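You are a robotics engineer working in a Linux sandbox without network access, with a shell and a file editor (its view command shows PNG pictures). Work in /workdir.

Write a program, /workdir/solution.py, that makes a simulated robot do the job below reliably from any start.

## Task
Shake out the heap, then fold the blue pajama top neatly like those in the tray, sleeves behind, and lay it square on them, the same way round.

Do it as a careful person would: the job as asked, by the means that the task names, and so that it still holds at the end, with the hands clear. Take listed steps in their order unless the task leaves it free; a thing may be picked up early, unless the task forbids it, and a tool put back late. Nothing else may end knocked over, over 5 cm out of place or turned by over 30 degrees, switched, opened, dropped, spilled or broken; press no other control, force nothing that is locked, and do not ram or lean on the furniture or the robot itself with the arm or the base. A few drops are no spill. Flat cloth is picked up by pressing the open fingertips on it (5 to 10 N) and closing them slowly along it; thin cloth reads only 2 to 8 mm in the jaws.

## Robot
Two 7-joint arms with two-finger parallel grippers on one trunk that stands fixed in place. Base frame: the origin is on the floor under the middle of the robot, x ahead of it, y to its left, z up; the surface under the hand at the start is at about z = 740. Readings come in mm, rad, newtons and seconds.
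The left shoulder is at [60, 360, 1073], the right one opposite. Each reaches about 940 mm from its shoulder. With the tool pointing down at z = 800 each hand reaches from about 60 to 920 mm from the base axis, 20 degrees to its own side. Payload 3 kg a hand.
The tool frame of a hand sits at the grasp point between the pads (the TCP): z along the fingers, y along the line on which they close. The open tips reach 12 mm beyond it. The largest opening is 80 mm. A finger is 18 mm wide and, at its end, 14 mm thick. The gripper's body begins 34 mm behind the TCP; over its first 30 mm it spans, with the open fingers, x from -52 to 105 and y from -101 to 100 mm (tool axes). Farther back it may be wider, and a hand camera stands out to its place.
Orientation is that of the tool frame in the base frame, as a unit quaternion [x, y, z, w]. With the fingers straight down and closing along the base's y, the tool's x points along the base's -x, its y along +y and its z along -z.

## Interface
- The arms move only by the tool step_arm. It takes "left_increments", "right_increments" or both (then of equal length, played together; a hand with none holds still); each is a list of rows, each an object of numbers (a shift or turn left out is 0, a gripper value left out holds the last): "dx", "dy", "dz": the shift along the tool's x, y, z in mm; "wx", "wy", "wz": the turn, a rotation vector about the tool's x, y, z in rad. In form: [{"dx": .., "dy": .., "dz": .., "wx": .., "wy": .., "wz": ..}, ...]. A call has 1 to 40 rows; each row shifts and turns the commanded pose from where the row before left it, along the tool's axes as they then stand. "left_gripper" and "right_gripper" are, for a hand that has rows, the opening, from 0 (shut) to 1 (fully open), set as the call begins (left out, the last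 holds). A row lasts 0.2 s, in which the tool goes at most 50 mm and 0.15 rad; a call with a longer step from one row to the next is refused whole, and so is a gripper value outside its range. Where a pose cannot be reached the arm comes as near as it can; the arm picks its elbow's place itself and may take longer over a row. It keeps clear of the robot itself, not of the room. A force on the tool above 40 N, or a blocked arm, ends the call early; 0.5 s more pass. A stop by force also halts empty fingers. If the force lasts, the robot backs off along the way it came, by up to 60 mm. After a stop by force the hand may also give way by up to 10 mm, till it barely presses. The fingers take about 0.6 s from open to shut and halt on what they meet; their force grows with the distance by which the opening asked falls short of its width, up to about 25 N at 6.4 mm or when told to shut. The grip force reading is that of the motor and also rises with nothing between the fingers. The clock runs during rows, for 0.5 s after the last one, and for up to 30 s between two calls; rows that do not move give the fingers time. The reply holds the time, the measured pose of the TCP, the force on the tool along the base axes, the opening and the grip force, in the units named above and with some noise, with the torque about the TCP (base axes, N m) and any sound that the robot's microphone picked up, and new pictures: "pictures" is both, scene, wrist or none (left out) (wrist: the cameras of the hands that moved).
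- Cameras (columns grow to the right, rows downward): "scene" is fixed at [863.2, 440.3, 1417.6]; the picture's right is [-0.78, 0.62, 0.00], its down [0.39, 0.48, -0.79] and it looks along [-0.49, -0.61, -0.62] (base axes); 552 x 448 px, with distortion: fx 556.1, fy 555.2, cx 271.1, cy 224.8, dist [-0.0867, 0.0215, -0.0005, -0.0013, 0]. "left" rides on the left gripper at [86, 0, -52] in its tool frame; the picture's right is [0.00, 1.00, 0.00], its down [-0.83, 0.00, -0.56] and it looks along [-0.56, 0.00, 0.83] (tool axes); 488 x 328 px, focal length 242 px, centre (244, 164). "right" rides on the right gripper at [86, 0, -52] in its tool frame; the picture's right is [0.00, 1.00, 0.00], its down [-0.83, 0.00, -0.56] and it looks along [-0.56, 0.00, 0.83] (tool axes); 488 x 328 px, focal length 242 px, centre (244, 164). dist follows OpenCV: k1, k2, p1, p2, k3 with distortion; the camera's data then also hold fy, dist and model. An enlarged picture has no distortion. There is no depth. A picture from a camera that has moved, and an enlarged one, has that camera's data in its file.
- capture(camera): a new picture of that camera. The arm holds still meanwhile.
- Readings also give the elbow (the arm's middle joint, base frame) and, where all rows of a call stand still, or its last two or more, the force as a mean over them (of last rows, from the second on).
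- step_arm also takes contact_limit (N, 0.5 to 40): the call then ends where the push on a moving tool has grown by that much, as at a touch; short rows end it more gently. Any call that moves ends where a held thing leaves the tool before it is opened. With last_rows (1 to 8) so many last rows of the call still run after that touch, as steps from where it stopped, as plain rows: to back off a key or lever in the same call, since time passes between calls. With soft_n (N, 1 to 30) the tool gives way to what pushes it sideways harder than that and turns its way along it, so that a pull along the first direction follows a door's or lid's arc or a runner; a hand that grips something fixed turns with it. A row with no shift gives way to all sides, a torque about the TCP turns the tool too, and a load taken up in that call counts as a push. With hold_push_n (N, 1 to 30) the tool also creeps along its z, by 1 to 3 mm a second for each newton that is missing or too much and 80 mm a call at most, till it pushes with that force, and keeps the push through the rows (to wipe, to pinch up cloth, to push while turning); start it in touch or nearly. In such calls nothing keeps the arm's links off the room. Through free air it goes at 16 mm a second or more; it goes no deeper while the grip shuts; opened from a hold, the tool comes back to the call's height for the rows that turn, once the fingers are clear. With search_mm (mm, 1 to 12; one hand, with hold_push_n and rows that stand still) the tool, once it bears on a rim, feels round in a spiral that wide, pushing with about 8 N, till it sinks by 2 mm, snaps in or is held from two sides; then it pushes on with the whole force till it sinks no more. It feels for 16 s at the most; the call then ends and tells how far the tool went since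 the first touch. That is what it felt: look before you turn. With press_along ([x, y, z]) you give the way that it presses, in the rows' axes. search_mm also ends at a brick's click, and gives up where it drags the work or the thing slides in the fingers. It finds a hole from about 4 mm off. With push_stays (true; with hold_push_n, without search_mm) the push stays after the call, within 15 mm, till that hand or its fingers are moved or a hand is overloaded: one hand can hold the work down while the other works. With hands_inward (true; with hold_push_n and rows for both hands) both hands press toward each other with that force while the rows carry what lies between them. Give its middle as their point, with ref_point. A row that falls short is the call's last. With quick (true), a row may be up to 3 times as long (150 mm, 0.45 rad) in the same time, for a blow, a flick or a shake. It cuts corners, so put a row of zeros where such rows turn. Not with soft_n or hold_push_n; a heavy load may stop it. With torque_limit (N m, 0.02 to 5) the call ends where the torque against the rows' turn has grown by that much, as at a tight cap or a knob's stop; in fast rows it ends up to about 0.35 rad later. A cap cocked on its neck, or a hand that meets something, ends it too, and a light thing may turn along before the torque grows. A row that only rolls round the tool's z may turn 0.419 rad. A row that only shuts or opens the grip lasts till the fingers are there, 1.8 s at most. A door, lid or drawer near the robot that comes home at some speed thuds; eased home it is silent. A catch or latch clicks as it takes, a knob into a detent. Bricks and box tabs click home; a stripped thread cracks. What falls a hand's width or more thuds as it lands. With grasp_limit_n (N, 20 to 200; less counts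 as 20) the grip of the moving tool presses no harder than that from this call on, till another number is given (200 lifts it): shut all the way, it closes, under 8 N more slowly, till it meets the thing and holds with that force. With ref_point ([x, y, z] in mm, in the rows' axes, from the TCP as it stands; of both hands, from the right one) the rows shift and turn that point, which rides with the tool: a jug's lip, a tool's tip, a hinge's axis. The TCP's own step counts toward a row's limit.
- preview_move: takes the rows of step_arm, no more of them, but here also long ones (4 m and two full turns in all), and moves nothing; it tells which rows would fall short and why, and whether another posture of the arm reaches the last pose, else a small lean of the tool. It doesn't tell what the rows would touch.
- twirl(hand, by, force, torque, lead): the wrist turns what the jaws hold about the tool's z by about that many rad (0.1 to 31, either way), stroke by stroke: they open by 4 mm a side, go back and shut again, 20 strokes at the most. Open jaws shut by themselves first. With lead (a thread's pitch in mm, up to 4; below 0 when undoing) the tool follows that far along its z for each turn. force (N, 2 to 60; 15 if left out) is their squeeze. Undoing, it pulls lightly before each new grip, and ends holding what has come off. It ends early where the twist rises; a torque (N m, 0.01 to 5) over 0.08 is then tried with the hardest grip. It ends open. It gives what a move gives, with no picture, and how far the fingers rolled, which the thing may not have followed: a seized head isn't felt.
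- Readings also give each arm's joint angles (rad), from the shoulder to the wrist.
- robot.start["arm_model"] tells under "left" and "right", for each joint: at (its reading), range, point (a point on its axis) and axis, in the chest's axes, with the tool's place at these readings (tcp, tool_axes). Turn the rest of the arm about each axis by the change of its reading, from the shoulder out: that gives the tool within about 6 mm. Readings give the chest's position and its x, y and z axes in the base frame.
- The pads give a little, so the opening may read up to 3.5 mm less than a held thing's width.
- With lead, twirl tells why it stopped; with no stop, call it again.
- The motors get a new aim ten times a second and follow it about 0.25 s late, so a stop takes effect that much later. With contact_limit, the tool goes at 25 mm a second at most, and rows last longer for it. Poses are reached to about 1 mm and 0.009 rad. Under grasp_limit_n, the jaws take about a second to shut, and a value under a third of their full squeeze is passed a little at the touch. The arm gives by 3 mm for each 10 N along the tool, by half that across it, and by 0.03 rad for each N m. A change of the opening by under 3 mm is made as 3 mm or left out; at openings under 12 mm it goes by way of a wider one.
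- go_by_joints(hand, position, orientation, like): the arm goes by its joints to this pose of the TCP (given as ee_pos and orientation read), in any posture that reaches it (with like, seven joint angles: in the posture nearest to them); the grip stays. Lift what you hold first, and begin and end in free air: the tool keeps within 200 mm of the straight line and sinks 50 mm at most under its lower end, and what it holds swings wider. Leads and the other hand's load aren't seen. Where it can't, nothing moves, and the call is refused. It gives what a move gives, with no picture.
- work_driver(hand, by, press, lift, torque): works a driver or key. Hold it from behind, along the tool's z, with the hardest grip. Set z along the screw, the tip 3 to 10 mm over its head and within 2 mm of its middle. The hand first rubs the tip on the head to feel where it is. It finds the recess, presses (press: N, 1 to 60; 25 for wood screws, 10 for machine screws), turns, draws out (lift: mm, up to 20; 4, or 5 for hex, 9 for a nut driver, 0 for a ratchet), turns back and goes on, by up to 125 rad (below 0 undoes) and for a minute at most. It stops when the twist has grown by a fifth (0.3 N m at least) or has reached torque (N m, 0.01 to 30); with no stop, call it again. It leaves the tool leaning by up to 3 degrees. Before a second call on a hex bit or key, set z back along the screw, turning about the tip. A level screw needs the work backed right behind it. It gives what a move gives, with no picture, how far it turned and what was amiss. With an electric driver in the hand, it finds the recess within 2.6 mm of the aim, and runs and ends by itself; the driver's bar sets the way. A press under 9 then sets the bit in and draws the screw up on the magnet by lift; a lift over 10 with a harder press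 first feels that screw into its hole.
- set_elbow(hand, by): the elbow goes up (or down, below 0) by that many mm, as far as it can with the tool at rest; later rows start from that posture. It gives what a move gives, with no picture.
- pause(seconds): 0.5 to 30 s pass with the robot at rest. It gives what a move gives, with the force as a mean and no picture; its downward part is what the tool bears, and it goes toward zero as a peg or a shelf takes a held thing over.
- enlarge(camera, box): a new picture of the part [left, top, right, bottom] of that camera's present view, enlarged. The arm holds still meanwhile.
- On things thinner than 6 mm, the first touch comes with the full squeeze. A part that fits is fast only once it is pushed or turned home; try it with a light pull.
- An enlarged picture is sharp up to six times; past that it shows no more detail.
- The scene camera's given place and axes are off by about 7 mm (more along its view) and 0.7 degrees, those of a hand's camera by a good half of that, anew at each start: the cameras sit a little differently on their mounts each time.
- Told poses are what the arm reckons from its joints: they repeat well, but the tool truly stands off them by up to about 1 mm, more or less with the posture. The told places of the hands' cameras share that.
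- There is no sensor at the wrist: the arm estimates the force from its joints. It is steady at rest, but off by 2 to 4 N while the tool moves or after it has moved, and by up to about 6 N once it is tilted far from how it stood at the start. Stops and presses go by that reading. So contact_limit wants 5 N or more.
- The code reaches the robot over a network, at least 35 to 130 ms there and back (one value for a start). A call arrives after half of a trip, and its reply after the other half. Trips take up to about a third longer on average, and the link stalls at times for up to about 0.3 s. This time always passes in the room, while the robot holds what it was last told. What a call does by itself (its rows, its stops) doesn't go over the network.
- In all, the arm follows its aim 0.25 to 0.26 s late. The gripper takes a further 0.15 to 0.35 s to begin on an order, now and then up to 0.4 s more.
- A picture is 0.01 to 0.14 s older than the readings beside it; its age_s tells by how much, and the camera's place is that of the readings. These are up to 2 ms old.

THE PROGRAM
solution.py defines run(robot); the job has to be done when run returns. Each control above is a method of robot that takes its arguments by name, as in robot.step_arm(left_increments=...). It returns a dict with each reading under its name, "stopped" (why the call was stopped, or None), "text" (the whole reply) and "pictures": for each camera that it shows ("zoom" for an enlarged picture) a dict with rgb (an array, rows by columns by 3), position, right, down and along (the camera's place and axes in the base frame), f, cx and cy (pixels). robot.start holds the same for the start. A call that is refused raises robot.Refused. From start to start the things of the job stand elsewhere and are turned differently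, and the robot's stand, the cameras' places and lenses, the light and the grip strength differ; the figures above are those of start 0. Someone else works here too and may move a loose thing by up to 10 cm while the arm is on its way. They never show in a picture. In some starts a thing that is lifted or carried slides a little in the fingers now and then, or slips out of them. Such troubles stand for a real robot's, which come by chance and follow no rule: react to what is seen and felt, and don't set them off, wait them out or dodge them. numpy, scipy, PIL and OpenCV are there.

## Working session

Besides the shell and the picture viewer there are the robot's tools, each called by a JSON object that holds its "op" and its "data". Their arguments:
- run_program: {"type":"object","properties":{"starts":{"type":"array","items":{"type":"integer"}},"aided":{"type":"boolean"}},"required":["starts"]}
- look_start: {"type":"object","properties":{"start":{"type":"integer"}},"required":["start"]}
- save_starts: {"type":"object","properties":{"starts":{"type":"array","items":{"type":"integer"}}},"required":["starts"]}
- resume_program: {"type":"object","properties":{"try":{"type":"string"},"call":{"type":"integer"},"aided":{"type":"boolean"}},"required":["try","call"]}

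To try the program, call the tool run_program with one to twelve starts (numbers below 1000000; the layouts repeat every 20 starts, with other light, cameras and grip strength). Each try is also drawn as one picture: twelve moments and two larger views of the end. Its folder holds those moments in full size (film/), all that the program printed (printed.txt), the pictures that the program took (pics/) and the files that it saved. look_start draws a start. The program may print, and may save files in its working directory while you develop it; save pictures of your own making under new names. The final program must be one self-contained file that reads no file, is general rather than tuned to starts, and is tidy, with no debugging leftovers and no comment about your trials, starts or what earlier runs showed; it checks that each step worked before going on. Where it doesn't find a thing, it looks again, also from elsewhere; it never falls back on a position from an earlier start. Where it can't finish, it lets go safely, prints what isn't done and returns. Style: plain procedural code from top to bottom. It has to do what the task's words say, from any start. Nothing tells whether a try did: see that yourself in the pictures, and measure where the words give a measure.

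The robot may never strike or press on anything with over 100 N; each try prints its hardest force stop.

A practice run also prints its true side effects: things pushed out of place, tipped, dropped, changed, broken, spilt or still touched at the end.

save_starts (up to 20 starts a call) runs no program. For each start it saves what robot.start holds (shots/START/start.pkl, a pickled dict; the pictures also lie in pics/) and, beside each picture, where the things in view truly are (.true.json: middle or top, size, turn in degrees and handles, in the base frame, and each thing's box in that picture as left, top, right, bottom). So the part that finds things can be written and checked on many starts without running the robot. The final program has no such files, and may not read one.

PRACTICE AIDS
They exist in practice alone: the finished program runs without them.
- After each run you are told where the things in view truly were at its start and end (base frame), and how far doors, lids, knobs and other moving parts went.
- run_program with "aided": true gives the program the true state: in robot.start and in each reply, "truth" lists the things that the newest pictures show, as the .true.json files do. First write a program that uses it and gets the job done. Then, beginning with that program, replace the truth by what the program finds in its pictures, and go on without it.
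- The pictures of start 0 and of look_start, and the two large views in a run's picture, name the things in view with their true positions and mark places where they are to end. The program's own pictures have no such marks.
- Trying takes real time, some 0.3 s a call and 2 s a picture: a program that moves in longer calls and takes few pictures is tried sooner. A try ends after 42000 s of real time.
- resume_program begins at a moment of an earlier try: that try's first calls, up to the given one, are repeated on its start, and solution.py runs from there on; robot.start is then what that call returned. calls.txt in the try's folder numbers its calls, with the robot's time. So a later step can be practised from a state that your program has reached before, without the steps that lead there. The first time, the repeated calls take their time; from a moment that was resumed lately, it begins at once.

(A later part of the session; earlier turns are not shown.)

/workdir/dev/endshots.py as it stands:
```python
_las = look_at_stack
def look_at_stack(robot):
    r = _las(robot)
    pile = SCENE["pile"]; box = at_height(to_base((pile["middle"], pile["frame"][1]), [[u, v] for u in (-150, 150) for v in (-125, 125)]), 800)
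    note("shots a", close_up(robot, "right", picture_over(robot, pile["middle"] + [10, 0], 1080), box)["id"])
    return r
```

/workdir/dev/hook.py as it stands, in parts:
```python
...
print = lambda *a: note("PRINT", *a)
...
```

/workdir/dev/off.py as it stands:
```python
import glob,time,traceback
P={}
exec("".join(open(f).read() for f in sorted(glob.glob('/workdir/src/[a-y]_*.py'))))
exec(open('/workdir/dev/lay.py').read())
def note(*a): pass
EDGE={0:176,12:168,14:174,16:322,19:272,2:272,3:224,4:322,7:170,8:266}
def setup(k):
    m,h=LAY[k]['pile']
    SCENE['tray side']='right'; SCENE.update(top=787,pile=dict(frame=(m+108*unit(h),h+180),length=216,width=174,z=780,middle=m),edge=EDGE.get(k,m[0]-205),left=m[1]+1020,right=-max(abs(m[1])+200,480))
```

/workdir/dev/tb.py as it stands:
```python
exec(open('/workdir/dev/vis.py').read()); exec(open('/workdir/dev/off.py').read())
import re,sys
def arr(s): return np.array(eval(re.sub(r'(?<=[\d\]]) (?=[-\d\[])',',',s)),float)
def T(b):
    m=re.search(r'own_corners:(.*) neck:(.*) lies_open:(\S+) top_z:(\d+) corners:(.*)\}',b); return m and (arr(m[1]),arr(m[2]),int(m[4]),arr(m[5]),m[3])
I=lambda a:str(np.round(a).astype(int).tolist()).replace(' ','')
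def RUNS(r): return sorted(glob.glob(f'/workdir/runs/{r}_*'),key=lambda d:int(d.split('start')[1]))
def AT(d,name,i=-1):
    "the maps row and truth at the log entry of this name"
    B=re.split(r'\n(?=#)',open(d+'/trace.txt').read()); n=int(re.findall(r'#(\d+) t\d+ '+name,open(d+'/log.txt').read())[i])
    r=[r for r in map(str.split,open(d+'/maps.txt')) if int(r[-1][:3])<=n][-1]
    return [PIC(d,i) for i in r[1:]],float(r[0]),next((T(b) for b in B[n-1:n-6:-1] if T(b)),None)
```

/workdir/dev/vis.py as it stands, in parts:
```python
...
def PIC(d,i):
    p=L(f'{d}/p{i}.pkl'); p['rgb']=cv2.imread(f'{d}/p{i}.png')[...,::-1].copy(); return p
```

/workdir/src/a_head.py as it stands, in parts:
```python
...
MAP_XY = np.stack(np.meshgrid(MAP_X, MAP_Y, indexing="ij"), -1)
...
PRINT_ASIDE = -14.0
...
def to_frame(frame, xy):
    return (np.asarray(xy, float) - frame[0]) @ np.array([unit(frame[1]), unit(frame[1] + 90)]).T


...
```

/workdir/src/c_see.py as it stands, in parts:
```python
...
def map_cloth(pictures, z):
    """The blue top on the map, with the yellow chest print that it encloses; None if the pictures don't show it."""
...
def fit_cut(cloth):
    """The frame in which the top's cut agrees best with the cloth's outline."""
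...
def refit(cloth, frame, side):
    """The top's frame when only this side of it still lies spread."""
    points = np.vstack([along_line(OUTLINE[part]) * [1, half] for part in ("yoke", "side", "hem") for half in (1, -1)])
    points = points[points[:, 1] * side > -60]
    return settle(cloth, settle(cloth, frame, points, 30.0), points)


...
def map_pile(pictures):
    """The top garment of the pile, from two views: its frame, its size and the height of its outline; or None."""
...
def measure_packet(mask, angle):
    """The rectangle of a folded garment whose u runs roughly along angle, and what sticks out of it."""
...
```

```bash
cd /workdir && sed -n 260,500p src/e_work.py
```

```text
    arm = np.array([760, y + 140 * SIDE[hand]]) - SHOULDER[hand][:2]
    far = SHOULDER[hand][:2] + min(np.linalg.norm(arm), 760) * normed(arm)
    near = np.array([max(SCENE["edge"] + 60, 370), y - 40 * SIDE[hand]])
    places = [[*start[:2], max(start[2], 1000)], [*far, 1240], [*near, TABLE_Z + 40], [*near, TABLE_Z + 160]]
    yaws = [start[3]] + [-45 * SIDE[hand]] * 3
    course = [{hand: easy_pose(hand, place, yaw)} for place, yaw in zip(places, yaws)]
    move(robot, {other: pose for other, pose in parked(far[1] / 2 - 80 * SIDE[hand]).items() if other != hand}, grip=80)
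    carry(robot, course[:2], 42)
    shake(robot, [hand])
    carry(robot, course[2:3], 42)
    let_go(robot, course[3:], 40)
    return (far + near) / 2


def spread_out(robot, near, folded):
    """Shake the top out till it lies flat and face down; returns its map and frame.

    It is shaken by two tips till its hem shows, and then spread by the hem. If it is folded or stays
    tangled, it is hung out from one hand in between, which brings out its true ends.
    """
    hangs_due, shakes = 2 * folded, 0
    for _ in range(20):
        cloth = look_at_cloth(robot, near)
        frame, size = fit_cut(cloth), area(cloth["mask"])
        hem, body, yoke = (agreement(cloth, frame, part) for part in LEEWAY)
        note("state", frame, size, area(cloth["print"]), hem, body, yoke, max(hangs_due, 0), shakes, 0)
        if lies_ready(cloth, frame):
            return cloth, frame
        if shakes and size > 65000 and hem + body > 1.3 and (near := spread_by_hem(robot, cloth, frame)) is not None:
            shakes = 0
            continue
        near = None
        choices = facing_tips(cloth, frame) if size > 110000 and yoke > 0.6 else []
        if shakes < 4 and (size > 75000 or (shakes == 0 and hangs_due <= 0)):
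            choices.append(outer_tips(cloth, shakes > 0))
        while choices and near is None:
            near = shake_out_heap(robot, cloth, choices.pop(0))
        if near is None:
            near, hangs_due, shakes = hang_out(robot, cloth), hangs_due - 1, 0
        else:
            hangs_due, shakes = 0, shakes + 1
    raise RuntimeError("the top would not lie flat")


# ---------------------------------------------------------------- folding

def turn_over(robot, cloth, spots, radii, strokes, inward, opening, thickness):
    """Pinch an edge at two spots and turn it over a crease that lies radii inward of them."""
    order = left_first(spots)
    spots, radii, strokes = spots[order], radii[order] - opening / 2, np.array(strokes)[order]
    places = [at_height(spots + np.outer(radii * (1 - unit(angle)[0]), unit(inward)),
                        TABLE_Z + FINGERTIP + 0.75 * radii * unit(angle)[1] + (8 + 2 * thickness) * angle / 180)
              for angle in (0, 35, 70, 110, 145, 180)]
    course = plan_course(places + leave(places[-1], inward, strokes, 4), inward, 8, turning=False)
    if course is None:
        raise RuntimeError("the edge to be folded is out of reach")
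    pinch(robot, cloth, course[0], opening, thickness)
    carry(robot, course[1:-2], 20)
    let_go(robot, course[-2:], 20)


def fold_side(robot, cloth, frame, side, crease):
    """Fold one side with its sleeve onto the back, that far from the middle at the shoulder and nearer at the hem."""
    outward = frame[1] + 90 * side
    cuff = inside_tip(cloth, cuff_tip(cloth, frame, side, 95), 20)
    hem = inside_tip(cloth, hem_tip(cloth, frame, side), 23)
    spots = np.array([edge_spot(cloth, corner, outward, 14) for corner in (cuff, hem)])
    u, v = to_frame(frame, spots).T
    creases = crease - 14 * (u - 100) / 315
    turn_over(robot, cloth, spots, side * v - creases, [0, 35], outward + 180, 32, 4)


def fold_hem(robot, cloth, strip):
    """Fold the lower half up onto the back."""
    frame = strip["frame"]
    flanks = [edge_spot(cloth, to_base(frame, [strip["length"] - 25, 0]), frame[1] + turn, 20) for turn in (90, -90)]
    half = max(np.linalg.norm(flanks[0] - flanks[1]), HANDS_APART) / 2
    corners = to_base((np.mean(flanks, 0), frame[1]), [[0, half], [0, -half]])
    spots = np.array([edge_spot(cloth, corner, frame[1], 9) for corner in corners])
    radii = to_frame(frame, spots)[:, 0] - SCENE["pile"]["length"] - 4
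    turn_over(robot, cloth, spots, radii, [30, 30], frame[1] + 180, 44, 8)


def fold(robot, cloth, frame):
    """Fold the near side, the far side and the lower half, each again if it didn't take; returns the map and frame."""
    folds, near_side, half = 0, SIDE[SCENE["tray side"]], SCENE["pile"]["width"] / 2
    for _ in range(6):
        try:
            if folds == 0:
                fold_side(robot, cloth, frame, near_side, half + 3)
            elif folds == 1:
                fold_side(robot, cloth, frame, -near_side, half - 5)
            else:
                fold_hem(robot, cloth, measure_packet(cloth["mask"], frame[1]))
        except RuntimeError:
            note("MISHAP", traceback.format_exc().split("RuntimeError: ")[-1][:200].strip())
            let_go_safely(robot)
        cloth = look_at_cloth(robot, cloth["middle"], 4 if folds < 2 else 8)
        onward = neat_frame(cloth, frame, folds + 1)
        frame, folds = (onward, folds + 1) if onward else (neat_frame(cloth, frame, folds), folds)
        if folds == 3:
            return cloth, frame
        if frame is None:
            break
    raise RuntimeError("the top did not fold neatly")


# ---------------------------------------------------------------- stacking

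def lay_on_pile(robot, cloth, packet):
    """Lift the packet by the corners of its fold, let it hang and trail it onto the pile, collar first and face up."""
    pile = SCENE["pile"]
    half, drop = max(packet["width"] / 2 - 24, HANDS_APART / 2), packet["length"] + 17
    spots = to_base(packet["frame"], [[packet["length"] - 5, v] for v in (half, -half)])
    spots = spots[left_first(spots)]
    taut = spots + np.outer([3, -3], normed(spots[0] - spots[1]))
    way = pile["frame"][1]
    ends = to_base((pile["middle"], way), [[packet["length"] / 2 - 34, side * (half + 3)] for side in (-1, 1)])
    for drag in (-5, -15, -25):
        laying = trail(ends, drop, way, SCENE["top"] + 12, drag)
        if max(np.linalg.norm(place - SHOULDER[hand]) for hand, place in zip(HANDS, laying[0])) < REACH - 40:
            break
    peel, floor, top = -drop * unit(packet["frame"][1]), ground(spots), SCENE["top"] + drop + 49
    lifting = [at_height(spots, floor + FINGERTIP), at_height(taut + 0.2 * peel, floor + 0.55 * drop),
               at_height(taut + 0.6 * peel, top)]
    lifting += swing(lifting[-1], at_height(laying[0][:, :2], top))
    course = plan_course(lifting + laying + leave(laying[-1], way, 20, -3), packet["frame"][1] + 180, 8)
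    if course is None:
        raise RuntimeError("the pile is out of reach")
    note("carry", drag, course[0], course[-7], course[-3])
    pinch(robot, cloth, course[0], 48, 10)
    carry(robot, course[1:3], 25)
    for poses in course[3:-7]:
        carry(robot, [poses], 30)
    hold_still(robot, HANDS, 3)
    carry(robot, course[-7:-2], 20)
    let_go(robot, course[-2:], 20)


def stack(robot, cloth, frame):
    """Lay the packet on the pile, and try again as long as a mishap leaves it folded on the table."""
    for _ in range(3):
        SCENE["pile"] = look_at_pile(robot, SCENE["pile"]["middle"])
        cloth = look_at_cloth(robot, cloth["middle"], 8)
        try:
            lay_on_pile(robot, cloth, measure_packet(cloth["mask"], frame[1]))
            return
        except RuntimeError:
            note("MISHAP", traceback.format_exc().split("RuntimeError: ")[-1][:200].strip())
            cloth = look_at_cloth(robot, let_go_safely(robot), 8)
        if outside(SCENE["pile"], cloth["middle"]) < 0:
            return
        if neat_frame(cloth, frame, 3) is None:
            break
    raise RuntimeError("the folded top did not get onto the pile")


def smooth(robot, packet, end):
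    """Stroke the top on the pile smooth and square with open fingertips, toward its fold (1) or its collar (-1)."""
    pile, hand = SCENE["pile"], SCENE["tray side"]
    way = pile["frame"][1]
    u, least = (packet["length"] - 50, 15) if end > 0 else (70, 6)
    spot = to_base(packet["frame"], [u, 0])
    aside = np.clip(-1.3 * to_frame(pile["frame"], spot)[1], -24, 24)
    ahead = np.clip(1.5 * end * (pile["middle"] - packet["middle"]) @ unit(way), least + 0.3 * abs(aside), 30)
    lean = np.interp(np.linalg.norm(spot - SHOULDER[hand][:2]), [250, 380], [30, 0])
    start = {hand: np.r_[spot, SCENE["top"] + 38, wrap(way, 180), lean * unit(way)]}
    note("slide", spot, [ahead, aside, 0, end])
    move(robot, raised(start, 70), raised(start, 20), start, grip=78)
    reading = press(robot, [hand], 6)
    stroked = {hand: pose_of(hand) + [*to_base((0, way), [end * ahead, aside]), 0, 0.4 * end * aside, 0, 0]}
    play(robot, rows_through([stroked], 6), hold_push_n=reading)
    move(robot, raised(stroked, 70))


def size_error(packet):
    return max(abs(packet[measure] - SCENE["pile"][measure] - 2 * PILE_RIM) for measure in ("length", "width"))


def square_up(robot):
    """Smooth the top on the pile toward both ends, and again while it lies off centre; then check it."""
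    cloth, packet, overhang = look_at_stack(robot)
    for end in (1, -1, None, None):
        offset = (overhang[:2] - overhang[2:]) / 2
        stretched = end is None or (end < 0 and overhang[0] + overhang[2] > 6)
        if size_error(packet) > 50 or (stretched and np.abs(offset).max() < 11):
            break
        smooth(robot, packet, end or np.copysign(1, offset[0]))
        cloth, packet, overhang = look_at_stack(robot)
    if not centred(cloth, packet) or packet["excess"] > 15 or size_error(packet) > 22:
        raise RuntimeError("the top on the pile is not folded neatly")
    if np.abs(overhang).max() > 24:
        raise RuntimeError("the top does not lie square on the pile")


# ---------------------------------------------------------------- the job

def let_go_safely(robot):
    """After a mishap: lay down what a hand still holds, and lift both hands clear; returns where to look next."""
    near = np.array([560, 0])
    try:
        keeper = next((hand for hand in HANDS if holds(hand) and pose_of(hand)[2] > TABLE_Z + 180), None)
        free = [hand for hand in HANDS if hand != keeper]
        hold_still(robot, free, 1, grip=50)
        apart = 25 * normed((pose_of("left") - pose_of("right"))[:2])
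        move(robot, {hand: pose_of(hand) + [*apart * SIDE[hand], max(950 - pose_of(hand)[2], 0), 0, 0, 0]
                     for hand in free})
        if keeper:
            near = trail_with_one_hand(robot, keeper)
        move(robot, parked(), grip=80)
    except (RuntimeError, robot.Refused):
        hold_still(robot, HANDS, 1, grip=50)
        play(robot, rows_through([raised({hand: pose_of(hand) for hand in HANDS}, 80)], 30))
    return near


def run(robot):
    NOW.update(robot.start)
    SCENE.clear()
    near, folded = np.array([560, 0]), False
    for _ in range(5):
        try:
            if not SCENE:
                survey(robot)
            elif outside(SCENE["pile"], MAP_XY[look_at_cloth(robot, near)["mask"]]).min() > 0:
                SCENE["pile"] = look_at_pile(robot, SCENE["pile"]["middle"])
            cloth, frame = spread_out(robot, near, folded)
            folded = True
            cloth, frame = fold(robot, cloth, frame)
            stack(robot, cloth, frame)
            square_up(robot)
            move(robot, parked())
            print("The top is folded and lies on the pile.")
            return
        except (RuntimeError, ValueError, robot.Refused) as mishap:
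            lacking = str(mishap)
            note("MISHAP", lacking[:200])
            near = let_go_safely(robot)
    print(f"The job is not done: {lacking}.")
```

```bash
cd /workdir && cat dev/top.py | head -50; ls runs/032_start400 | head; python3 dev/top.py 032 0,-1
```

```text
# top.py run [i,j,..] : states on the pile drawn in the pile's frame as the program measured it
exec(open('/workdir/dev/tb.py').read()); ims=[];labs=[]
sel=eval('[%s]'%sys.argv[2]) if len(sys.argv)>2 else [-1]
for d in RUNS(sys.argv[1]):
    log=open(d+'/log.txt').read(); M=re.findall(r'shots a (\S+)',log); k=int(d.split('start')[1])
    if not M: print(k,'none'); continue
    s=re.findall(r'pile:\{frame:\[\[.*?\] (\S+)\] middle:(\[.*?\])',log)[-1]; f=(arr(s[1]),LAY[k%20]['pile'][1]+180)
    for i in sel:
        p=PIC(d,M[min(i,len(M)-1)])
        XY=to_base(f,np.stack(np.meshgrid(np.arange(-140,150.),np.arange(-122,122.),indexing='ij'),-1)); q=project(p,np.dstack([XY,np.full(XY.shape[:2],800)])).astype(np.float32)
        im=cv2.remap(p['rgb'],q[...,0],q[...,1],cv2.INTER_LINEAR)[...,::-1]; im=np.clip(im*(200/np.median(im[80:220,60:180,0])),0,255).astype(np.uint8).copy(); cv2.rectangle(im,(122-94,140-114),(122+94,140+114),(255,255,255))
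        ims.append(im); labs.append('%d:%d'%(k,i))
    print(k,(re.search(r'tag:([^ }]*)',log) or '  ')[1],*['%sx%s e%s %s'%(a,b,c,I(arr(e))) if a else '>'+I(arr(g)[[0,1,3]]) for a,b,c,e,g in re.findall(r'final.*length:(\d+) width:(\d+) excess:(\S+).*off (\[.*?\])|slide \[.*?\] (\[.*?\])',log)],'miss' if 'miss' in log else '')
cv2.imwrite('/tmp/m.png',mont(ims,6,None,labs))
calls.txt
film
film.png
log.txt
maps.txt
p004r.pkl
p004r.png
p006r.pkl
p006r.png
p008r.pkl
400 ('shake_out_ 226x182 e10 [6,12,-7,-5] >[16,4,1] 225x184 e8 [-5,11,4,-3] >[10,12,-1] 231x188 e7 [5,7,0,4] 
401 ('spread_by_ 219x158 e6 [3,-7,-11,-7] >[17,5,1] 227x159 e5 [-4,-9,3,-9] >[6,1,-1] 234x158 e4 [4,-11,2,-9] 229x176 e11 [12,8,-7,1] >[17,6,1] 233x177 e10 [4,8,6,3] 
402 ('spread_by_ 217x173 e6 [5,-15,-13,11] >[18,-11,1] 218x174 e8 [-8,-13,3,15] >[11,-15,-1] 223x172 e8 [5,-1,-3,2] 
404 packet 219x178 e7 [9,-5,-14,8] >[17,-4,1] 225x179 e8 [2,-4,-2,10] >[9,-11,-1] 226x180 e4 [7,-1,-5,2] miss
405 ('turn_over' 211x188 e3 [2,-5,-18,18] >[19,-12,1] 219x187 e4 [2,2,-1,19] >[12,-20,-1] 228x198 e4 [9,3,-9,16] 
408 pile 220x175 e12 [8,-14,-10,23] >[20,-16,1] 230x180 e10 [8,-11,4,23] >[13,-22,-1] 232x176 e19 [12,4,-1,17] 228x186 e13 [6,9,-6,13] >[18,-10,1] 227x186 e14 [-6,10,7,15] >[8,-1,-1] 230x186 e12 [0,9,6,15] 224x191 e21 [3,24,-8,16] >[19,-14,1] 226x188 e22 [-4,24,6,18] >[6,0,-1] 227x190 e20 [0,24,2,16] 222x178 e7 [4,-9,-3,15] >[19,-14,1] 226x179 e6 [-8,-5,11,15] >[14,-14,-1] 233x182 e11 [6,0,5,13] 
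409 ('lay_on_pil 224x185 e8 [9,10,-12,1] >[17,4,1] 229x186 e7 [2,11,-1,0] >[8,7,-1] 233x183 e11 [10,8,-5,5] 
411 packet 214x185 e9 [-19,10,8,7] >[16,3,1] 211x189 e6 [-31,11,20,5] >[30,3,-1] 220x188 e6 [-13,8,10,7] >[14,2,-1] 226x188 e7 [-7,7,8,9] 
413 pile 222x152 e8 [12,-13,-14,-7] >[19,3,1] 222x153 e9 [-1,-11,-2,-7] >[6,1,-1] 225x155 e9 [5,-11,-5,-7] 222x168 e10 [5,-5,-2,9] >[16,2,1] 225x172 e9 [-1,-4,4,8] >[8,-7,-1] 230x174 e9 [8,0,1,7] 224x176 e12 [9,4,-7,8] >[17,5,1] 230x173 e15 [7,3,1,8] 217x149 e13 [12,-23,-13,5] >[19,-4,1] 220x152 e11 [2,-19,-1,4] >[9,-11,-1] 226x153 e15 [8,-11,-8,2] 214x168 e6 [4,-5,-14,-2] >[15,-1,1] 220x169 e4 [2,-6,-6,-1] >[7,-4,-1] 223x170 e6 [6,-4,-9,-2] miss
416 ('lay_on_pil 220x180 e11 [4,3,-9,13] >[17,-6,1] 229x185 e11 [3,3,5,14] miss
417 pile 225x174 e8 [14,-8,-15,9] >[22,-6,1] 237x176 e5 [8,-6,5,9] 225x177 e8 [10,16,-10,-8] >[16,-2,1] 227x177 e9 [8,18,-4,-8] >[10,14,-1] 232x173 e8 [12,10,-8,-6] 
419 strip 225x162 e6 [-3,-6,4,-5] >[17,7,1] 224x167 e4 [-17,-4,14,-7] >[21,2,-1] 231x163 e9 [1,-2,5,-7] 223x175 e15 [-3,10,2,3] >[18,11,1] 216x178 e13 [-20,11,13,1] >[22,7,-1] 229x173 e13 [1,5,2,5] 
```

View /tmp/m.png

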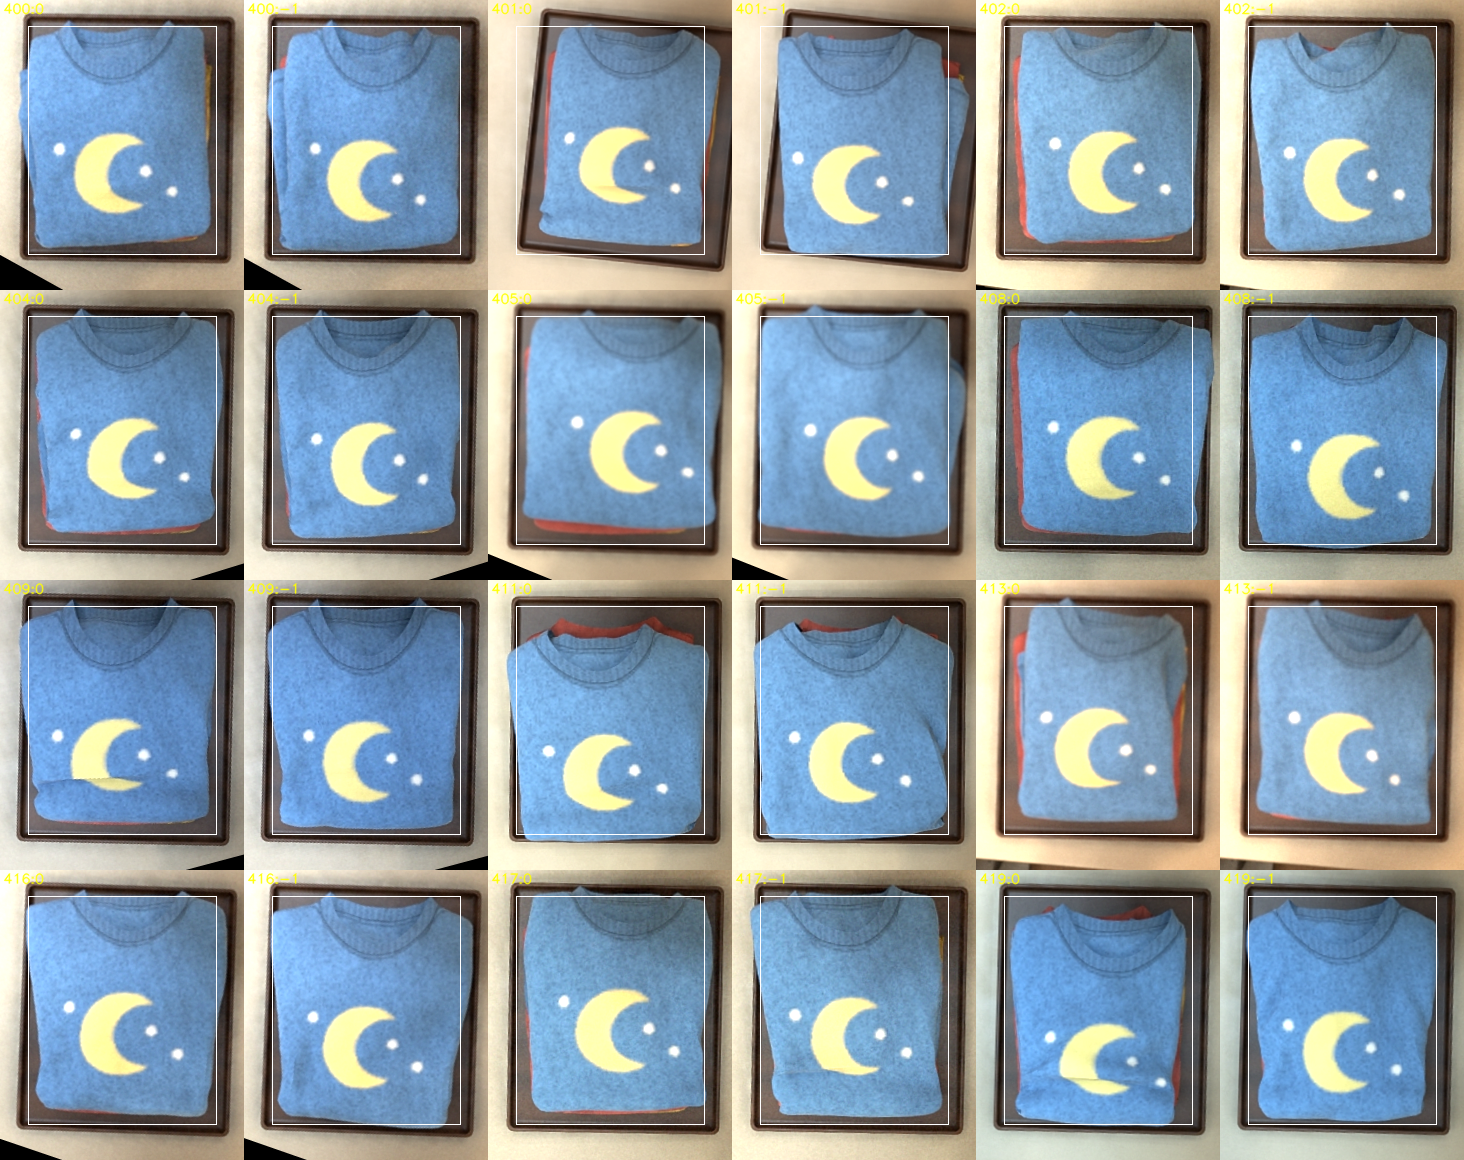

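```bash
cd /workdir && for k in 400 401 402 404 405 408 409 411 413 416 417 419; do echo == $k; grep -o "pile:{[^}]*}" runs/032_start$k/log.txt | sed 's/picture.*//' | awk '!s[$0]++' | cut -c1-160 | head -6; grep -E "^#?[0-9]* ?.*(half|strip)" runs/032_start$k/log.txt | grep -E " (half|strip) " | cut -c1-170 | head -10; done
```

```text
== 400
pile:{frame:[[491 -320] -150] middle:[397 -375] length:217 width:176 excess:3 fill:0.95 z:777}
#120 t160 half [[382 282] -55] 90
#135 t180 strip {frame:[[387 277] -54] middle:[514 100] length:434 width:162 excess:9 fill:0.98}
== 401
pile:{frame:[[542 -201] -175] middle:[435 -210] length:214 width:173 excess:5 fill:0.96 z:774}
#292 t459 half [[442 408] -66] 84
#307 t482 strip {frame:[[448 407] -64] middle:[540 213] length:430 width:164 excess:2.26 fill:0.97}
#568 t856 half [[469 371] -68] 88
#583 t878 strip {frame:[[478 375] -70] middle:[552 173] length:431 width:154 excess:6 fill:0.97}
== 402
pile:{frame:[[567 -338] -171] middle:[461 -354] length:215 width:173 excess:4 fill:0.96 z:775}
#229 t344 half [[424 275] -58] 86
#243 t365 strip {frame:[[442 282] -61] middle:[548 89] length:441 width:154 excess:15 fill:0.93}
== 404
pile:{frame:[[639 -396] 164] middle:[535 -367] length:217 width:176 excess:3 fill:0.95 z:777}
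#80 t129 half [[531 336] -77] 92
#95 t147 strip {frame:[[541 338] -77] middle:[589 127] length:433 width:170 excess:7 fill:0.98}
#259 t406 half [[505 312] -70] 91
#273 t425 strip {frame:[[510 311] -70] middle:[585 110] length:429 width:165 excess:8 fill:0.97}
== 405
pile:{frame:[[580 -315] -157] middle:[481 -357] length:216 width:174 excess:5 fill:0.95 z:782}
#80 t123 half [[343 245] -49] 79
#98 t146 strip {frame:[[358 253] -48] middle:[501 94] length:430 width:178 excess:4 fill:0.96}
== 408
pile:{frame:[[586 -490] -180] middle:[478 -490] length:216 width:172 excess:6 fill:0.96 z:786}
#105 t154 half [[404 270] -56] 87
#122 t180 strip {frame:[[414 280] -57] middle:[533 93] length:443 width:160 excess:10 fill:0.98}
#514 t718 half [[414 270] -58] 93
#533 t746 strip {frame:[[415 266] -57] middle:[536 83] length:439 width:161 excess:14 fill:0.98}
#889 t1233 half [[416 269] -59] 93
#908 t1259 strip {frame:[[414 271] -57] middle:[534 84] length:444 width:162 excess:5 fill:0.97}
#1298 t1786 half [[420 277] -60] 86
#1317 t1819 strip {frame:[[428 281] -59] middle:[542 90] length:444 width:159 excess:8 fill:0.98}
== 409
pile:{frame:[[554 -374] 166] middle:[449 -348] length:216 width:174 excess:4 fill:0.96 z:780}
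#88 t123 half [[376 264] -56] 92
#103 t148 strip {frame:[[369 259] -54] middle:[497 81] length:436 width:161 excess:10 fill:0.96}
#270 t406 half [[371 255] -54] 95
#284 t432 strip {frame:[[373 252] -54] middle:[501 79] length:430 width:170 excess:7 fill:0.96}
== 411
pile:{frame:[[537 -301] -179] middle:[430 -302] length:214 width:172 excess:5 fill:0.97 z:778}
#81 t128 half [[363 285] -50] 82
#95 t152 strip {frame:[[373 294] -52] middle:[508 122] length:439 width:155 excess:9 fill:0.95}
#250 t399 half [[372 291] -54] 89
#265 t426 strip {frame:[[383 287] -56] middle:[501 113] length:421 width:158 excess:10 fill:0.93}
#280 t452 strip {frame:[[391 269] -55] middle:[457 173] length:233 width:175 excess:16 fill:0.93}
#500 t833 half [[395 306] -59] 104
#515 t857 strip {frame:[[401 304] -59] middle:[518 114] length:447 width:169 excess:14 fill:0.96}
== 413
pile:{frame:[[559 -389] -174] middle:[452 -401] length:215 width:174 excess:6 fill:0.96 z:776}
#86 t136 half [[421 281] -62] 82
#101 t163 strip {frame:[[430 284] -63] middle:[527 91] length:432 width:148 excess:4 fill:0.98}
#390 t598 half [[430 282] -61] 82
#405 t623 strip {frame:[[438 285] -62] middle:[540 94] length:432 width:152 excess:9 fill:0.95}
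#738 t1139 half [[435 280] -61] 86
#752 t1162 strip {frame:[[444 287] -63] middle:[542 95] length:431 width:151 excess:4 fill:0.94}
#946 t1445 half [[453 298] -67] 73
#961 t1468 strip {frame:[[462 304] -69] middle:[541 100] length:437 width:141 excess:4 fill:0.96}
#1297 t1990 half [[447 289] -63] 85
#1313 t2014 strip {frame:[[457 293] -65] middle:[550 96] length:434 width:161 excess:4 fill:0.95}
== 416
pile:{frame:[[643 -404] -160] middle:[542 -440] length:215 width:175 excess:4 fill:0.96 z:780}
#334 t542 half [[548 346] -77] 96
#350 t562 strip {frame:[[552 354] -78] middle:[600 137] length:445 width:165 excess:7 fill:0.98}
#522 t828 half [[527 316] -78] 95
#537 t848 strip {frame:[[532 321] -79] middle:[576 106] length:439 width:161 excess:11 fill:0.96}
== 417
pile:{frame:[[569 -246] -179] middle:[461 -247] length:215 width:173 excess:5 fill:0.96 z:783}
#86 t131 half [[480 370] -69] 86
#101 t156 strip {frame:[[498 375] -71] middle:[568 170] length:434 width:169 excess:8 fill:0.98}
#331 t504 half [[463 355] -64] 91
#345 t527 strip {frame:[[472 351] -65] middle:[564 157] length:429 width:164 excess:10 fill:0.97}
== 419
pile:{frame:[[588 -179] -175] middle:[482 -188] length:213 width:174 excess:2.66 fill:0.97 z:780}
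#89 t133 half [[456 428] -70] 94
#104 t160 strip {frame:[[458 429] -72] middle:[526 222] length:435 width:152 excess:12 fill:0.98}
#238 t356 half [[461 418] -71] 72
#253 t378 strip {frame:[[476 423] -74] middle:[538 213] length:437 width:144 excess:6 fill:1.00}
#567 t842 half [[458 424] -70] 95
#582 t866 strip {frame:[[466 426] -71] middle:[538 219] length:440 width:167 excess:17 fill:0.96}
```

```bash
cd /workdir && cat dev/v16.py; cat dev/build.py
```

```text
import inspect
_carry, _so, _sq, _st, _fh = carry, spread_out, square_up, stack, fold_hem
def carry(robot, waypoints, step):
    "fault = (caller, nth call by it, share of the waypoints, hands that lose the cloth)"
    f = P.get("fault"); who = inspect.stack()[1].function
    if isinstance(f, tuple) and who == f[0]:
        P["n"] = P.get("n", 0) + 1
        if P["n"] == f[1]:
            i = max(1, int(len(waypoints) * f[2])); move(robot, *waypoints[:i], step=step, grip=0)
            note("FAULT", f); hold_still(robot, f[3], 1, grip=20); hold_still(robot, f[3], 1, grip=0)
            raise RuntimeError("injected slip")
    _carry(robot, waypoints, step)
def _once(name):
    if P.get("fault") == name:
        P["fault"] = None; note("FAULT", name); raise ValueError("forced redo")
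def square_up(robot):
    _sq(robot); _once("pile")
def stack(robot, cloth, frame):
    _once("packet"); _st(robot, cloth, frame)
def fold_hem(robot, cloth, strip):
    _once("strip"); _fh(robot, cloth, strip)
def variant(k):
    L, R = ("left",), ("right",)
    f = {8: "pile", 19: "strip", 1: ("spread_by_hem", 1, 1, L), 17: "pile", 4: "packet", 16: ("lay_on_pile", 2, 1, R),
         0: ("shake_out_heap", 2, 1, HANDS), 2: ("spread_by_hem", 2, 1, HANDS), 5: ("turn_over", 2, 0.6, L), 9: ("lay_on_pile", 3, 1, L), 11: "packet", 13: "pile"}.get(k)
    return dict(fault=f, tag=str(f)[:12])
import glob,sys,re
s="".join(open(f).read() for f in sorted(glob.glob('/workdir/src/[a-y]_*.py')))
if sys.argv[1]=='final':
    s="".join(l for l in s.splitlines(True) if not re.match(r'\s*note\(',l) and '# DEV' not in l)
    s=re.sub(r'\n{4,}','\n\n\n',s).rstrip('\n')+'\n'
else:
    cams=re.search(r'CAMS = (.*)',open('/workdir/dev/base0.py').read()).group(1)
    s+=open('/workdir/dev/hook.py').read().replace('__CAMS__',cams)+open('/workdir/dev/P.py').read()+open('/workdir/dev/endshots.py').read()+open(sys.argv[1]).read()
open('/workdir/solution.py','w').write(s); compile(s,'solution.py','exec')
```

```bash
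cd /workdir && ls runs | cut -c1-3 | sort | uniq -c | tr '\n' ' '; for r in 024 025 026 027 028 029 030 031 032; do ls runs/${r}_*/log.txt 2>/dev/null | wc -l; done; grep -n "fold_side(robot, cloth, frame, " dev/src_027/e_work.py; grep -n "creases =" dev/src_027/e_work.py; cat dev/cl.py; for r in 026 027 028 029 030; do python3 dev/cl.py $r 2>&1 | cut -c1-200; done
```

```text
      1 003       4 004       1 005       1 006       8 007      10 008      10 009      12 010       4 011       5 012      10 013      12 014      12 015      12 016      12 017      12 018      12 019      12 020       1 021       1 022      12 023       1 024      12 025      12 026      12 027      12 028       1 029       1 030      12 031      12 032 1
12
0
0
0
1
0
12
12
318:def fold_side(robot, cloth, frame, side, crease):
345:                fold_side(robot, cloth, frame, near_side, half + 3)
347:                fold_side(robot, cloth, frame, -near_side, half - 5)
324:    creases = crease - 14 * (u - 100) / 315
# cl.py run : replay the measurements of clean runs (after imp.py): pile, packet on the table, each look at the stack
exec(open('/workdir/dev/tb.py').read()); ims=[];labs=[]
show=sys.argv[2].split(',') if len(sys.argv)>2 else []
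for d in RUNS(sys.argv[1]):
    k=int(d.split('start')[1]); ids=sorted([f.split('/p')[-1][:-4] for f in glob.glob(d+'/p[0-9]*.pkl')],key=lambda i:(int(i[:-1]),i)); s=''.join(i[-1] for i in ids); o='%d'%k
    for m in re.finditer(r'zz(rr)lr(zz)lr((?:rr)+)',s):
        pile=map_pile([PIC(d,i) for i in ids[m.start(1):m.end(1)]]); c=map_cloth([PIC(d,i) for i in ids[m.start(2):m.end(2)]],748); pk=measure_packet(c['mask'],-60)
        o+=' pile %.0fx%.0f z%.0f table %.0fx%.0f'%(pile['length'],pile['width'],pile['z'],pk['length'],pk['width'])
        f=(pile['middle'],pile['frame'][1]); size=np.array([pile['length'],pile['width']])
        for j in range(m.start(3),m.end(3),2):
            ps=[PIC(d,i) for i in ids[j:j+2]]; c=map_cloth(ps,pile['z']+15); pk=measure_packet(c['mask'],f[1]); uv=to_frame(f,c['border'])
            o+=' =%.0fx%.0f/%.0f p%.0f%s'%(pk['length'],pk['width'],pk['excess'],to_frame(pk['frame'],MAP_XY[c['print']].mean(0))[1]-PRINT_ASIDE,I(np.r_[-uv.min(0),uv.max(0)]-np.r_[size,size]/2-PILE_RIM))
            if str(k) in show:
                p=ps[0]; XY=to_base(f,np.stack(np.meshgrid(np.arange(-145,155.),np.arange(-125,125.),indexing='ij'),-1)); q=project(p,np.dstack([XY,np.full(XY.shape[:2],800)])).astype(np.float32)
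                im=cv2.remap(p['rgb'],q[...,0],q[...,1],cv2.INTER_CUBIC)[...,::-1]; im=np.clip(im*(200/np.median(im[80:220,60:180,0])),0,255).astype(np.uint8).copy(); cv2.rectangle(im,(125-94,145-114),(125+94,145+114),(255,255,255))
                ims.append(im); labs.append('%d %s'%(k,ids[j]))
    print(o)
if ims: cv2.imwrite('/tmp/m.png',mont(ims,5,None,labs))
3000 pile 217x176 z779 table 209x176 =226x185/8 p-1[-1,8,5,1] =226x183/10 p-2[-12,7,12,-1] =237x184/6 p0[7,4,4,4]
3001 pile 215x173 z778 table 209x169 =224x175/11 p-10[-2,13,4,-4] =222x177/11 p-8[-14,12,13,-4] =222x175/9 p-7[5,0,-6,4]
3004 pile 217x176 z774 table 217x166 =236x180/12 p2[0,-1,9,11] =234x184/8 p4[-12,-4,24,12] =251x178/10 p2[9,3,17,6] =246x181/11 p2[-3,2,24,8] =251x178/11 p1[7,1,20,8]
3007 pile 218x175 z783 table 207x182 =234x183/9 p2[4,3,6,7] =233x186/7 p3[-6,4,13,7] =239x183/8 p3[3,6,10,4]
3008 pile 216x173 z781 table 209x173 =232x194/16 p-5[6,13,2,23] =230x194/16 p-2[-7,13,10,21] =240x190/16 p-2[7,13,8,17] =238x194/15 p-1[1,13,12,19] =241x192/15 p-3[5,13,10,19] pile 216x174 z782 table 
3009 pile 215x174 z779 table 214x179 =225x181/12 p0[-12,12,11,4] =220x179/12 p-1[-28,12,27,5] =238x182/7 p-1[-4,7,17,4] =230x180/11 p-1[-18,8,26,6] =241x182/10 p-2[0,6,17,6]
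3011 pile 214x174 z774 table 212x161 =237x176/8 p-2[4,0,8,4] =234x176/9 p-1[-4,2,14,2] =240x172/12 p-1[8,2,8,6]
3012 pile 214x174 z782 table 213x174 =224x186/9 p-4[-10,17,11,-2] =216x186/11 p-2[-26,17,16,3] =230x188/10 p0[-4,15,8,7]
3015 pile 218x174 z783 table 213x181 =227x182/5 p-10[3,2,-7,4] =230x183/4 p-11[-5,1,9,2] =234x184/4 p-11[6,2,2,3]
3016 pile 216x175 z774 table 228x187 =220x188/8 p0[-17,6,11,7] =218x188/6 p0[-24,5,18,10] =223x187/7 p-0[-1,4,1,8]
3017 pile 216x176 z773 table 211x174 =228x176/5 p-7[0,2,4,-6] =228x178/6 p1[-8,4,8,-6] =235x176/6 p0[4,0,4,-6]
3019 pile 214x173 z785 table 213x158 =233x163/6 p-2[2,-9,6,-2] =232x165/6 p-5[-8,-11,16,-1] =239x167/6 p-7[9,-8,6,-3]
4002 pile 214x174 z775 table 210x169 =211x172/10 p0[2,-14,-13,14] =218x170/9 p-1[-4,-9,3,18] =222x172/9 p-0[3,-3,-7,2]
4003 pile 217x174 z775 table 211x172 =229x175/11 p-9[6,-1,-4,11] =233x176/14 p-6[-4,3,8,11] =240x178/14 p-8[6,7,5,11]
4004 pile 218x177 z772 table 205x178 =223x185/4 p-4[1,15,-1,0] =224x185/5 p-2[-9,14,12,3] =233x190/2 p-1[5,4,1,2]
4005 pile 218x176 z783 table 212x180 =218x183/14 p2[2,1,-11,18] =226x183/12 p3[-2,-2,7,20] =232x186/11 p2[5,6,1,14]
4006 pile 214x172 z774 table 216x174 =213x172/9 p-2[-4,1,-5,1] =212x175/7 p0[-16,0,5,4] =222x174/7 p1[3,0,-4,3]
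4008 pile 214x174 z779 table 215x163 =220x176/10 p-3[8,-6,-12,14] =223x178/9 p-4[0,-6,4,18] =231x180/9 p-3[10,2,-2,8]
4009 pile 217x175 z776 table 208x165 =226x181/5 p-9[7,0,-7,4] =235x183/5 p-11[5,2,4,3] =234x182/5 p-10[8,4,1,0]
4010 pile 215x174 z777 table 212x164 =219x165/8 p-14[-3,6,-5,-14] =218x167/6 p-8[-13,10,13,-13] =227x169/6 p-7[0,3,2,-10]
4013 pile 216x174 z781 table 212x173 =226x168/5 p13[13,-13,-10,5] =229x168/7 p13[3,-6,3,3] =233x171/6 p12[12,-6,0,0]
4014 pile 216x175 z775 table 207x172 =219x178/8 p0[4,0,-8,3] =223x180/5 p2[-2,0,2,1] =227x177/5 p2[2,-1,0,1]
4016 pile 216x175 z777 table 225x164 =226x181/6 p5[-5,-12,2,17] =226x178/10 p1[-20,-12,12,22] =226x178/13 p3[6,7,2,3]
4018 pile 216x175 z789 table 215x178 =223x184/7 p4[7,5,-11,6] =225x184/9 p5[-1,5,-1,8] =225x184/7 p4[5,5,-5,4]
5000 pile 217x176 z785 table 208x179 =220x181/3 p-2[1,21,-5,-17] =224x181/5 p0[-12,19,19,-1] =234x179/5 p2[2,2,6,-2]
5001 pile 214x174 z776 table 208x161 =216x169/9 p-9[3,6,-10,-6] =222x168/9 p-6[0,5,-3,-6] =223x171/10 p-5[5,3,-7,-1]
5007 pile 218x176 z771 table 208x177 =223x191/9 p1[10,14,-18,6] =227x190/7 p1[-1,14,-4,4] =227x188/9 p1[8,11,-8,8]
5008 pile 216x174 z776 table 211x161 =233x192/6 p-13[12,-1,-6,18] =246x195/4 p-15[10,-1,13,15] =253x196/5 p-16[14,3,14,16]
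5011 pile 214x172 z771 table 207x162 =218x175/11 p-0[6,4,-16,4] =220x174/11 p2[-2,2,-4,4] =225x173/8 p0[6,0,-8,2]
5012 pile 218x176 z784 table 220x174 =230x185/7 p-3[9,15,-2,-4] =237x185/7 p1[6,13,5,-3] =235x183/8 p3[7,7,0,0]
5015 pile 217x174 z779 table 213x181 =222x187/7 p8[10,6,-14,8] =230x189/7 p8[4,5,-1,8] =230x189/9 p7[10,7,-7,9]
5017 pile 217x174 z778 table 210x177 =226x183/8 p-9[11,11,-10,1] =232x186/7 p-8[9,11,0,-1] =232x183/7 p-8[13,8,-6,2]
5019 pile 216x174 z775 table 213x167 =229x174/4 p-4[3,11,0,-11] =236x174/5 p-4[-1,11,7,-7] =237x171/7 p-1[9,0,2,-4]
5027 pile 217x174 z781 table 220x172 =222x166/15 p-2[1,-9,3,12] =220x170/13 p-1[-10,-9,12,12] =233x173/9 p-1[2,1,5,1]
5033 pile 214x173 z783 table 213x172 =219x175/10 p4[11,-7,-13,13] =224x179/9 p3[3,-3,1,13] =228x181/5 p3[10,2,-4,5]
5036 pile 214x174 z778 table 209x172 =231x180/6 p-9[6,8,0,-2] =233x178/10 p-5[-1,8,9,-1] =236x176/11 p-5[10,4,5,0]
5008
8
```

```bash
cd /workdir && cat dev/tb.py; cat > dev/crease.py <<'EOF'
# crease.py : first crease against final width, from the clean runs
exec(open('/workdir/dev/tb.py').read())
rows=[]
for r in ('026','027','028'):
  for d in RUNS(r):
    k=int(d.split('start')[1]); ids=sorted([f.split('/p')[-1][:-4] for f in glob.glob(d+'/p[0-9]*.pkl')],key=lambda i:(int(i[:-1]),i)); s=''.join(i[-1] for i in ids)
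    for m in re.finditer(r'lr(zz)lrlr(zz)lrlr(zz)lrlrzz(rr)lr(zz)lr((?:rr)+)',s):
        G=lambda n:[PIC(d,i) for i in ids[m.start(n):m.end(n)]]
        f0=fit_cut(map_cloth(G(1),744)); c1=map_cloth(G(2),744); f1=refit(c1,f0,1)
        u,v=to_frame(f1,c1['border']).T; v=-v
        e=[v[np.abs(u-a)<3].max() for a in (70,130,190,250,310,370)]
        st=measure_packet(map_cloth(G(3),744)['mask'],f1[1]); pile=map_pile(G(4)); pk0=measure_packet(map_cloth(G(5),748)['mask'],f1[1])
        c=map_cloth(G(6)[-2:],pile['z']+15); pk=measure_packet(c['mask'],pile['frame'][1]); p=to_frame(pk['frame'],MAP_XY[c['print']].mean(0))[1]-PRINT_ASIDE
        rows.append([k,v.max(),*e,st['width'],pk0['width'],pk['width'],p,pk['excess']]); print(I(np.array(rows[-1])))
np.save('/tmp/crease.npy',np.array(rows))
R=np.array(rows); print(R.mean(0).round(1)); print(R.std(0).round(1)); print(np.corrcoef(R[:,1:].T).round(2))
EOF
python3 dev/crease.py
```

```text
exec(open('/workdir/dev/vis.py').read()); exec(open('/workdir/dev/off.py').read())
import re,sys
def arr(s): return np.array(eval(re.sub(r'(?<=[\d\]]) (?=[-\d\[])',',',s)),float)
def T(b):
    m=re.search(r'own_corners:(.*) neck:(.*) lies_open:(\S+) top_z:(\d+) corners:(.*)\}',b); return m and (arr(m[1]),arr(m[2]),int(m[4]),arr(m[5]),m[3])
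I=lambda a:str(np.round(a).astype(int).tolist()).replace(' ','')
def RUNS(r): return sorted(glob.glob(f'/workdir/runs/{r}_*'),key=lambda d:int(d.split('start')[1]))
def AT(d,name,i=-1):
    "the maps row and truth at the log entry of this name"
    B=re.split(r'\n(?=#)',open(d+'/trace.txt').read()); n=int(re.findall(r'#(\d+) t\d+ '+name,open(d+'/log.txt').read())[i])
    r=[r for r in map(str.split,open(d+'/maps.txt')) if int(r[-1][:3])<=n][-1]
    return [PIC(d,i) for i in r[1:]],float(r[0]),next((T(b) for b in B[n-1:n-6:-1] if T(b)),None)
[3000,93,92,87,88,87,82,76,170,176,184,0,6]
[3001,98,98,95,93,88,84,80,168,169,175,-7,9]
[3004,82,81,80,77,75,74,79,160,166,178,1,11]
[3007,101,99,95,91,88,84,79,170,183,183,3,8]
[3008,90,90,88,85,81,77,71,158,173,192,-3,15]
[3008,82,81,80,80,78,74,71,150,162,194,-6,9]
[3009,100,99,96,95,92,88,83,169,179,182,-2,10]
[3011,89,86,84,81,78,74,65,150,161,172,-1,12]
[3012,93,93,90,89,85,81,77,165,174,188,0,10]
[3015,101,101,94,90,86,83,85,171,181,184,-11,4]
[3016,105,103,97,95,91,86,77,179,187,187,0,7]
[3017,97,95,94,94,93,86,77,172,173,176,0,6]
[3019,82,74,76,79,79,78,80,156,158,167,-7,6]
[4002,84,82,78,74,72,69,64,154,169,172,0,9]
[4003,90,88,88,88,88,86,80,169,172,178,-8,14]
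[4004,100,100,97,92,88,84,77,167,178,190,-1,2]
[4005,92,90,88,85,83,79,74,166,180,186,2,11]
[4006,99,98,91,87,84,76,66,161,174,174,1,7]
[4008,91,90,84,80,76,69,62,154,164,180,-3,9]
[4009,91,91,85,84,82,78,84,160,166,182,-10,5]
[4010,98,98,93,91,88,83,76,161,164,169,-7,6]
[4013,83,82,79,79,78,75,69,159,173,171,12,6]
[4014,92,91,90,89,89,89,87,165,172,177,2,5]
[4016,100,87,83,79,79,79,76,154,164,178,3,13]
[4018,91,91,90,89,89,86,84,174,178,184,4,7]
[5000,95,89,88,91,91,89,94,168,179,179,2,5]
[5001,90,88,87,89,90,88,85,157,161,171,-5,10]
[5007,92,85,83,90,91,91,91,169,177,188,1,9]
[5008,77,73,75,77,69,62,53,143,161,196,-16,5]
[5011,83,83,81,78,76,74,68,148,162,173,0,8]
[5012,97,97,93,91,87,82,78,170,174,183,3,8]
[5015,97,97,93,88,86,83,78,166,181,189,7,9]
[5017,97,96,93,89,87,84,79,168,177,183,-8,7]
[5019,92,92,91,91,87,82,75,162,167,171,-1,7]
[5027,101,98,93,88,85,79,74,158,172,173,-1,9]
[5033,85,85,85,82,82,78,78,166,172,181,3,5]
[5036,93,90,88,88,88,88,86,164,171,176,-5,11]
[ 3.9844e+03  9.2500e+01  9.0600e+01  8.7900e+01  8.6400e+01  8.4300e+01
  8.0600e+01  7.6800e+01  1.6270e+02  1.7150e+02  1.8010e+02 -1.5000e+00
  8.2000e+00]
[823.9   6.6   7.2   6.    5.7   5.9   6.3   8.1   7.9   7.2   7.3   5.2
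   2.7]
[[ 1.    0.93  0.9   0.79  0.71  0.62  0.4   0.64  0.63  0.06  0.11 -0.04]
 [ 0.93  1.    0.96  0.81  0.7   0.56  0.32  0.68  0.67  0.09  0.11 -0.11]
 [ 0.9   0.96  1.    0.91  0.79  0.66  0.4   0.73  0.67  0.12  0.08 -0.1 ]
 [ 0.79  0.81  0.91  1.    0.94  0.83  0.58  0.8   0.64  0.14  0.01 -0.14]
 [ 0.71  0.7   0.79  0.94  1.    0.95  0.76  0.83  0.61  0.03  0.13 -0.11]
 [ 0.62  0.56  0.66  0.83  0.95  1.    0.87  0.78  0.55 -0.02  0.18 -0.02]
 [ 0.4   0.32  0.4   0.58  0.76  0.87  1.    0.67  0.4  -0.05  0.09 -0.08]
 [ 0.64  0.68  0.73  0.8   0.83  0.78  0.67  1.    0.83  0.16  0.26 -0.17]
 [ 0.63  0.67  0.67  0.64  0.61  0.55  0.4   0.83  1.    0.41  0.39 -0.13]
 [ 0.06  0.09  0.12  0.14  0.03 -0.02 -0.05  0.16  0.41  1.   -0.11 -0.01]
 [ 0.11  0.11  0.08  0.01  0.13  0.18  0.09  0.26  0.39 -0.11  1.    0.05]
 [-0.04 -0.11 -0.1  -0.14 -0.11 -0.02 -0.08 -0.17 -0.13 -0.01  0.05  1.  ]]
```

```bash
cd /workdir && ls runs/032_start401 | grep -v '^p[0-9]'; grep -n -i "tray" runs/032_start401/trace.txt | cut -c1-260 | awk -F'tray' '{k=substr($2,1,60)} k!=p{print; p=k}' | head -30
```

```text
calls.txt
film
film.png
log.txt
maps.txt
pics
printed.txt
solution.py
trace.txt
```

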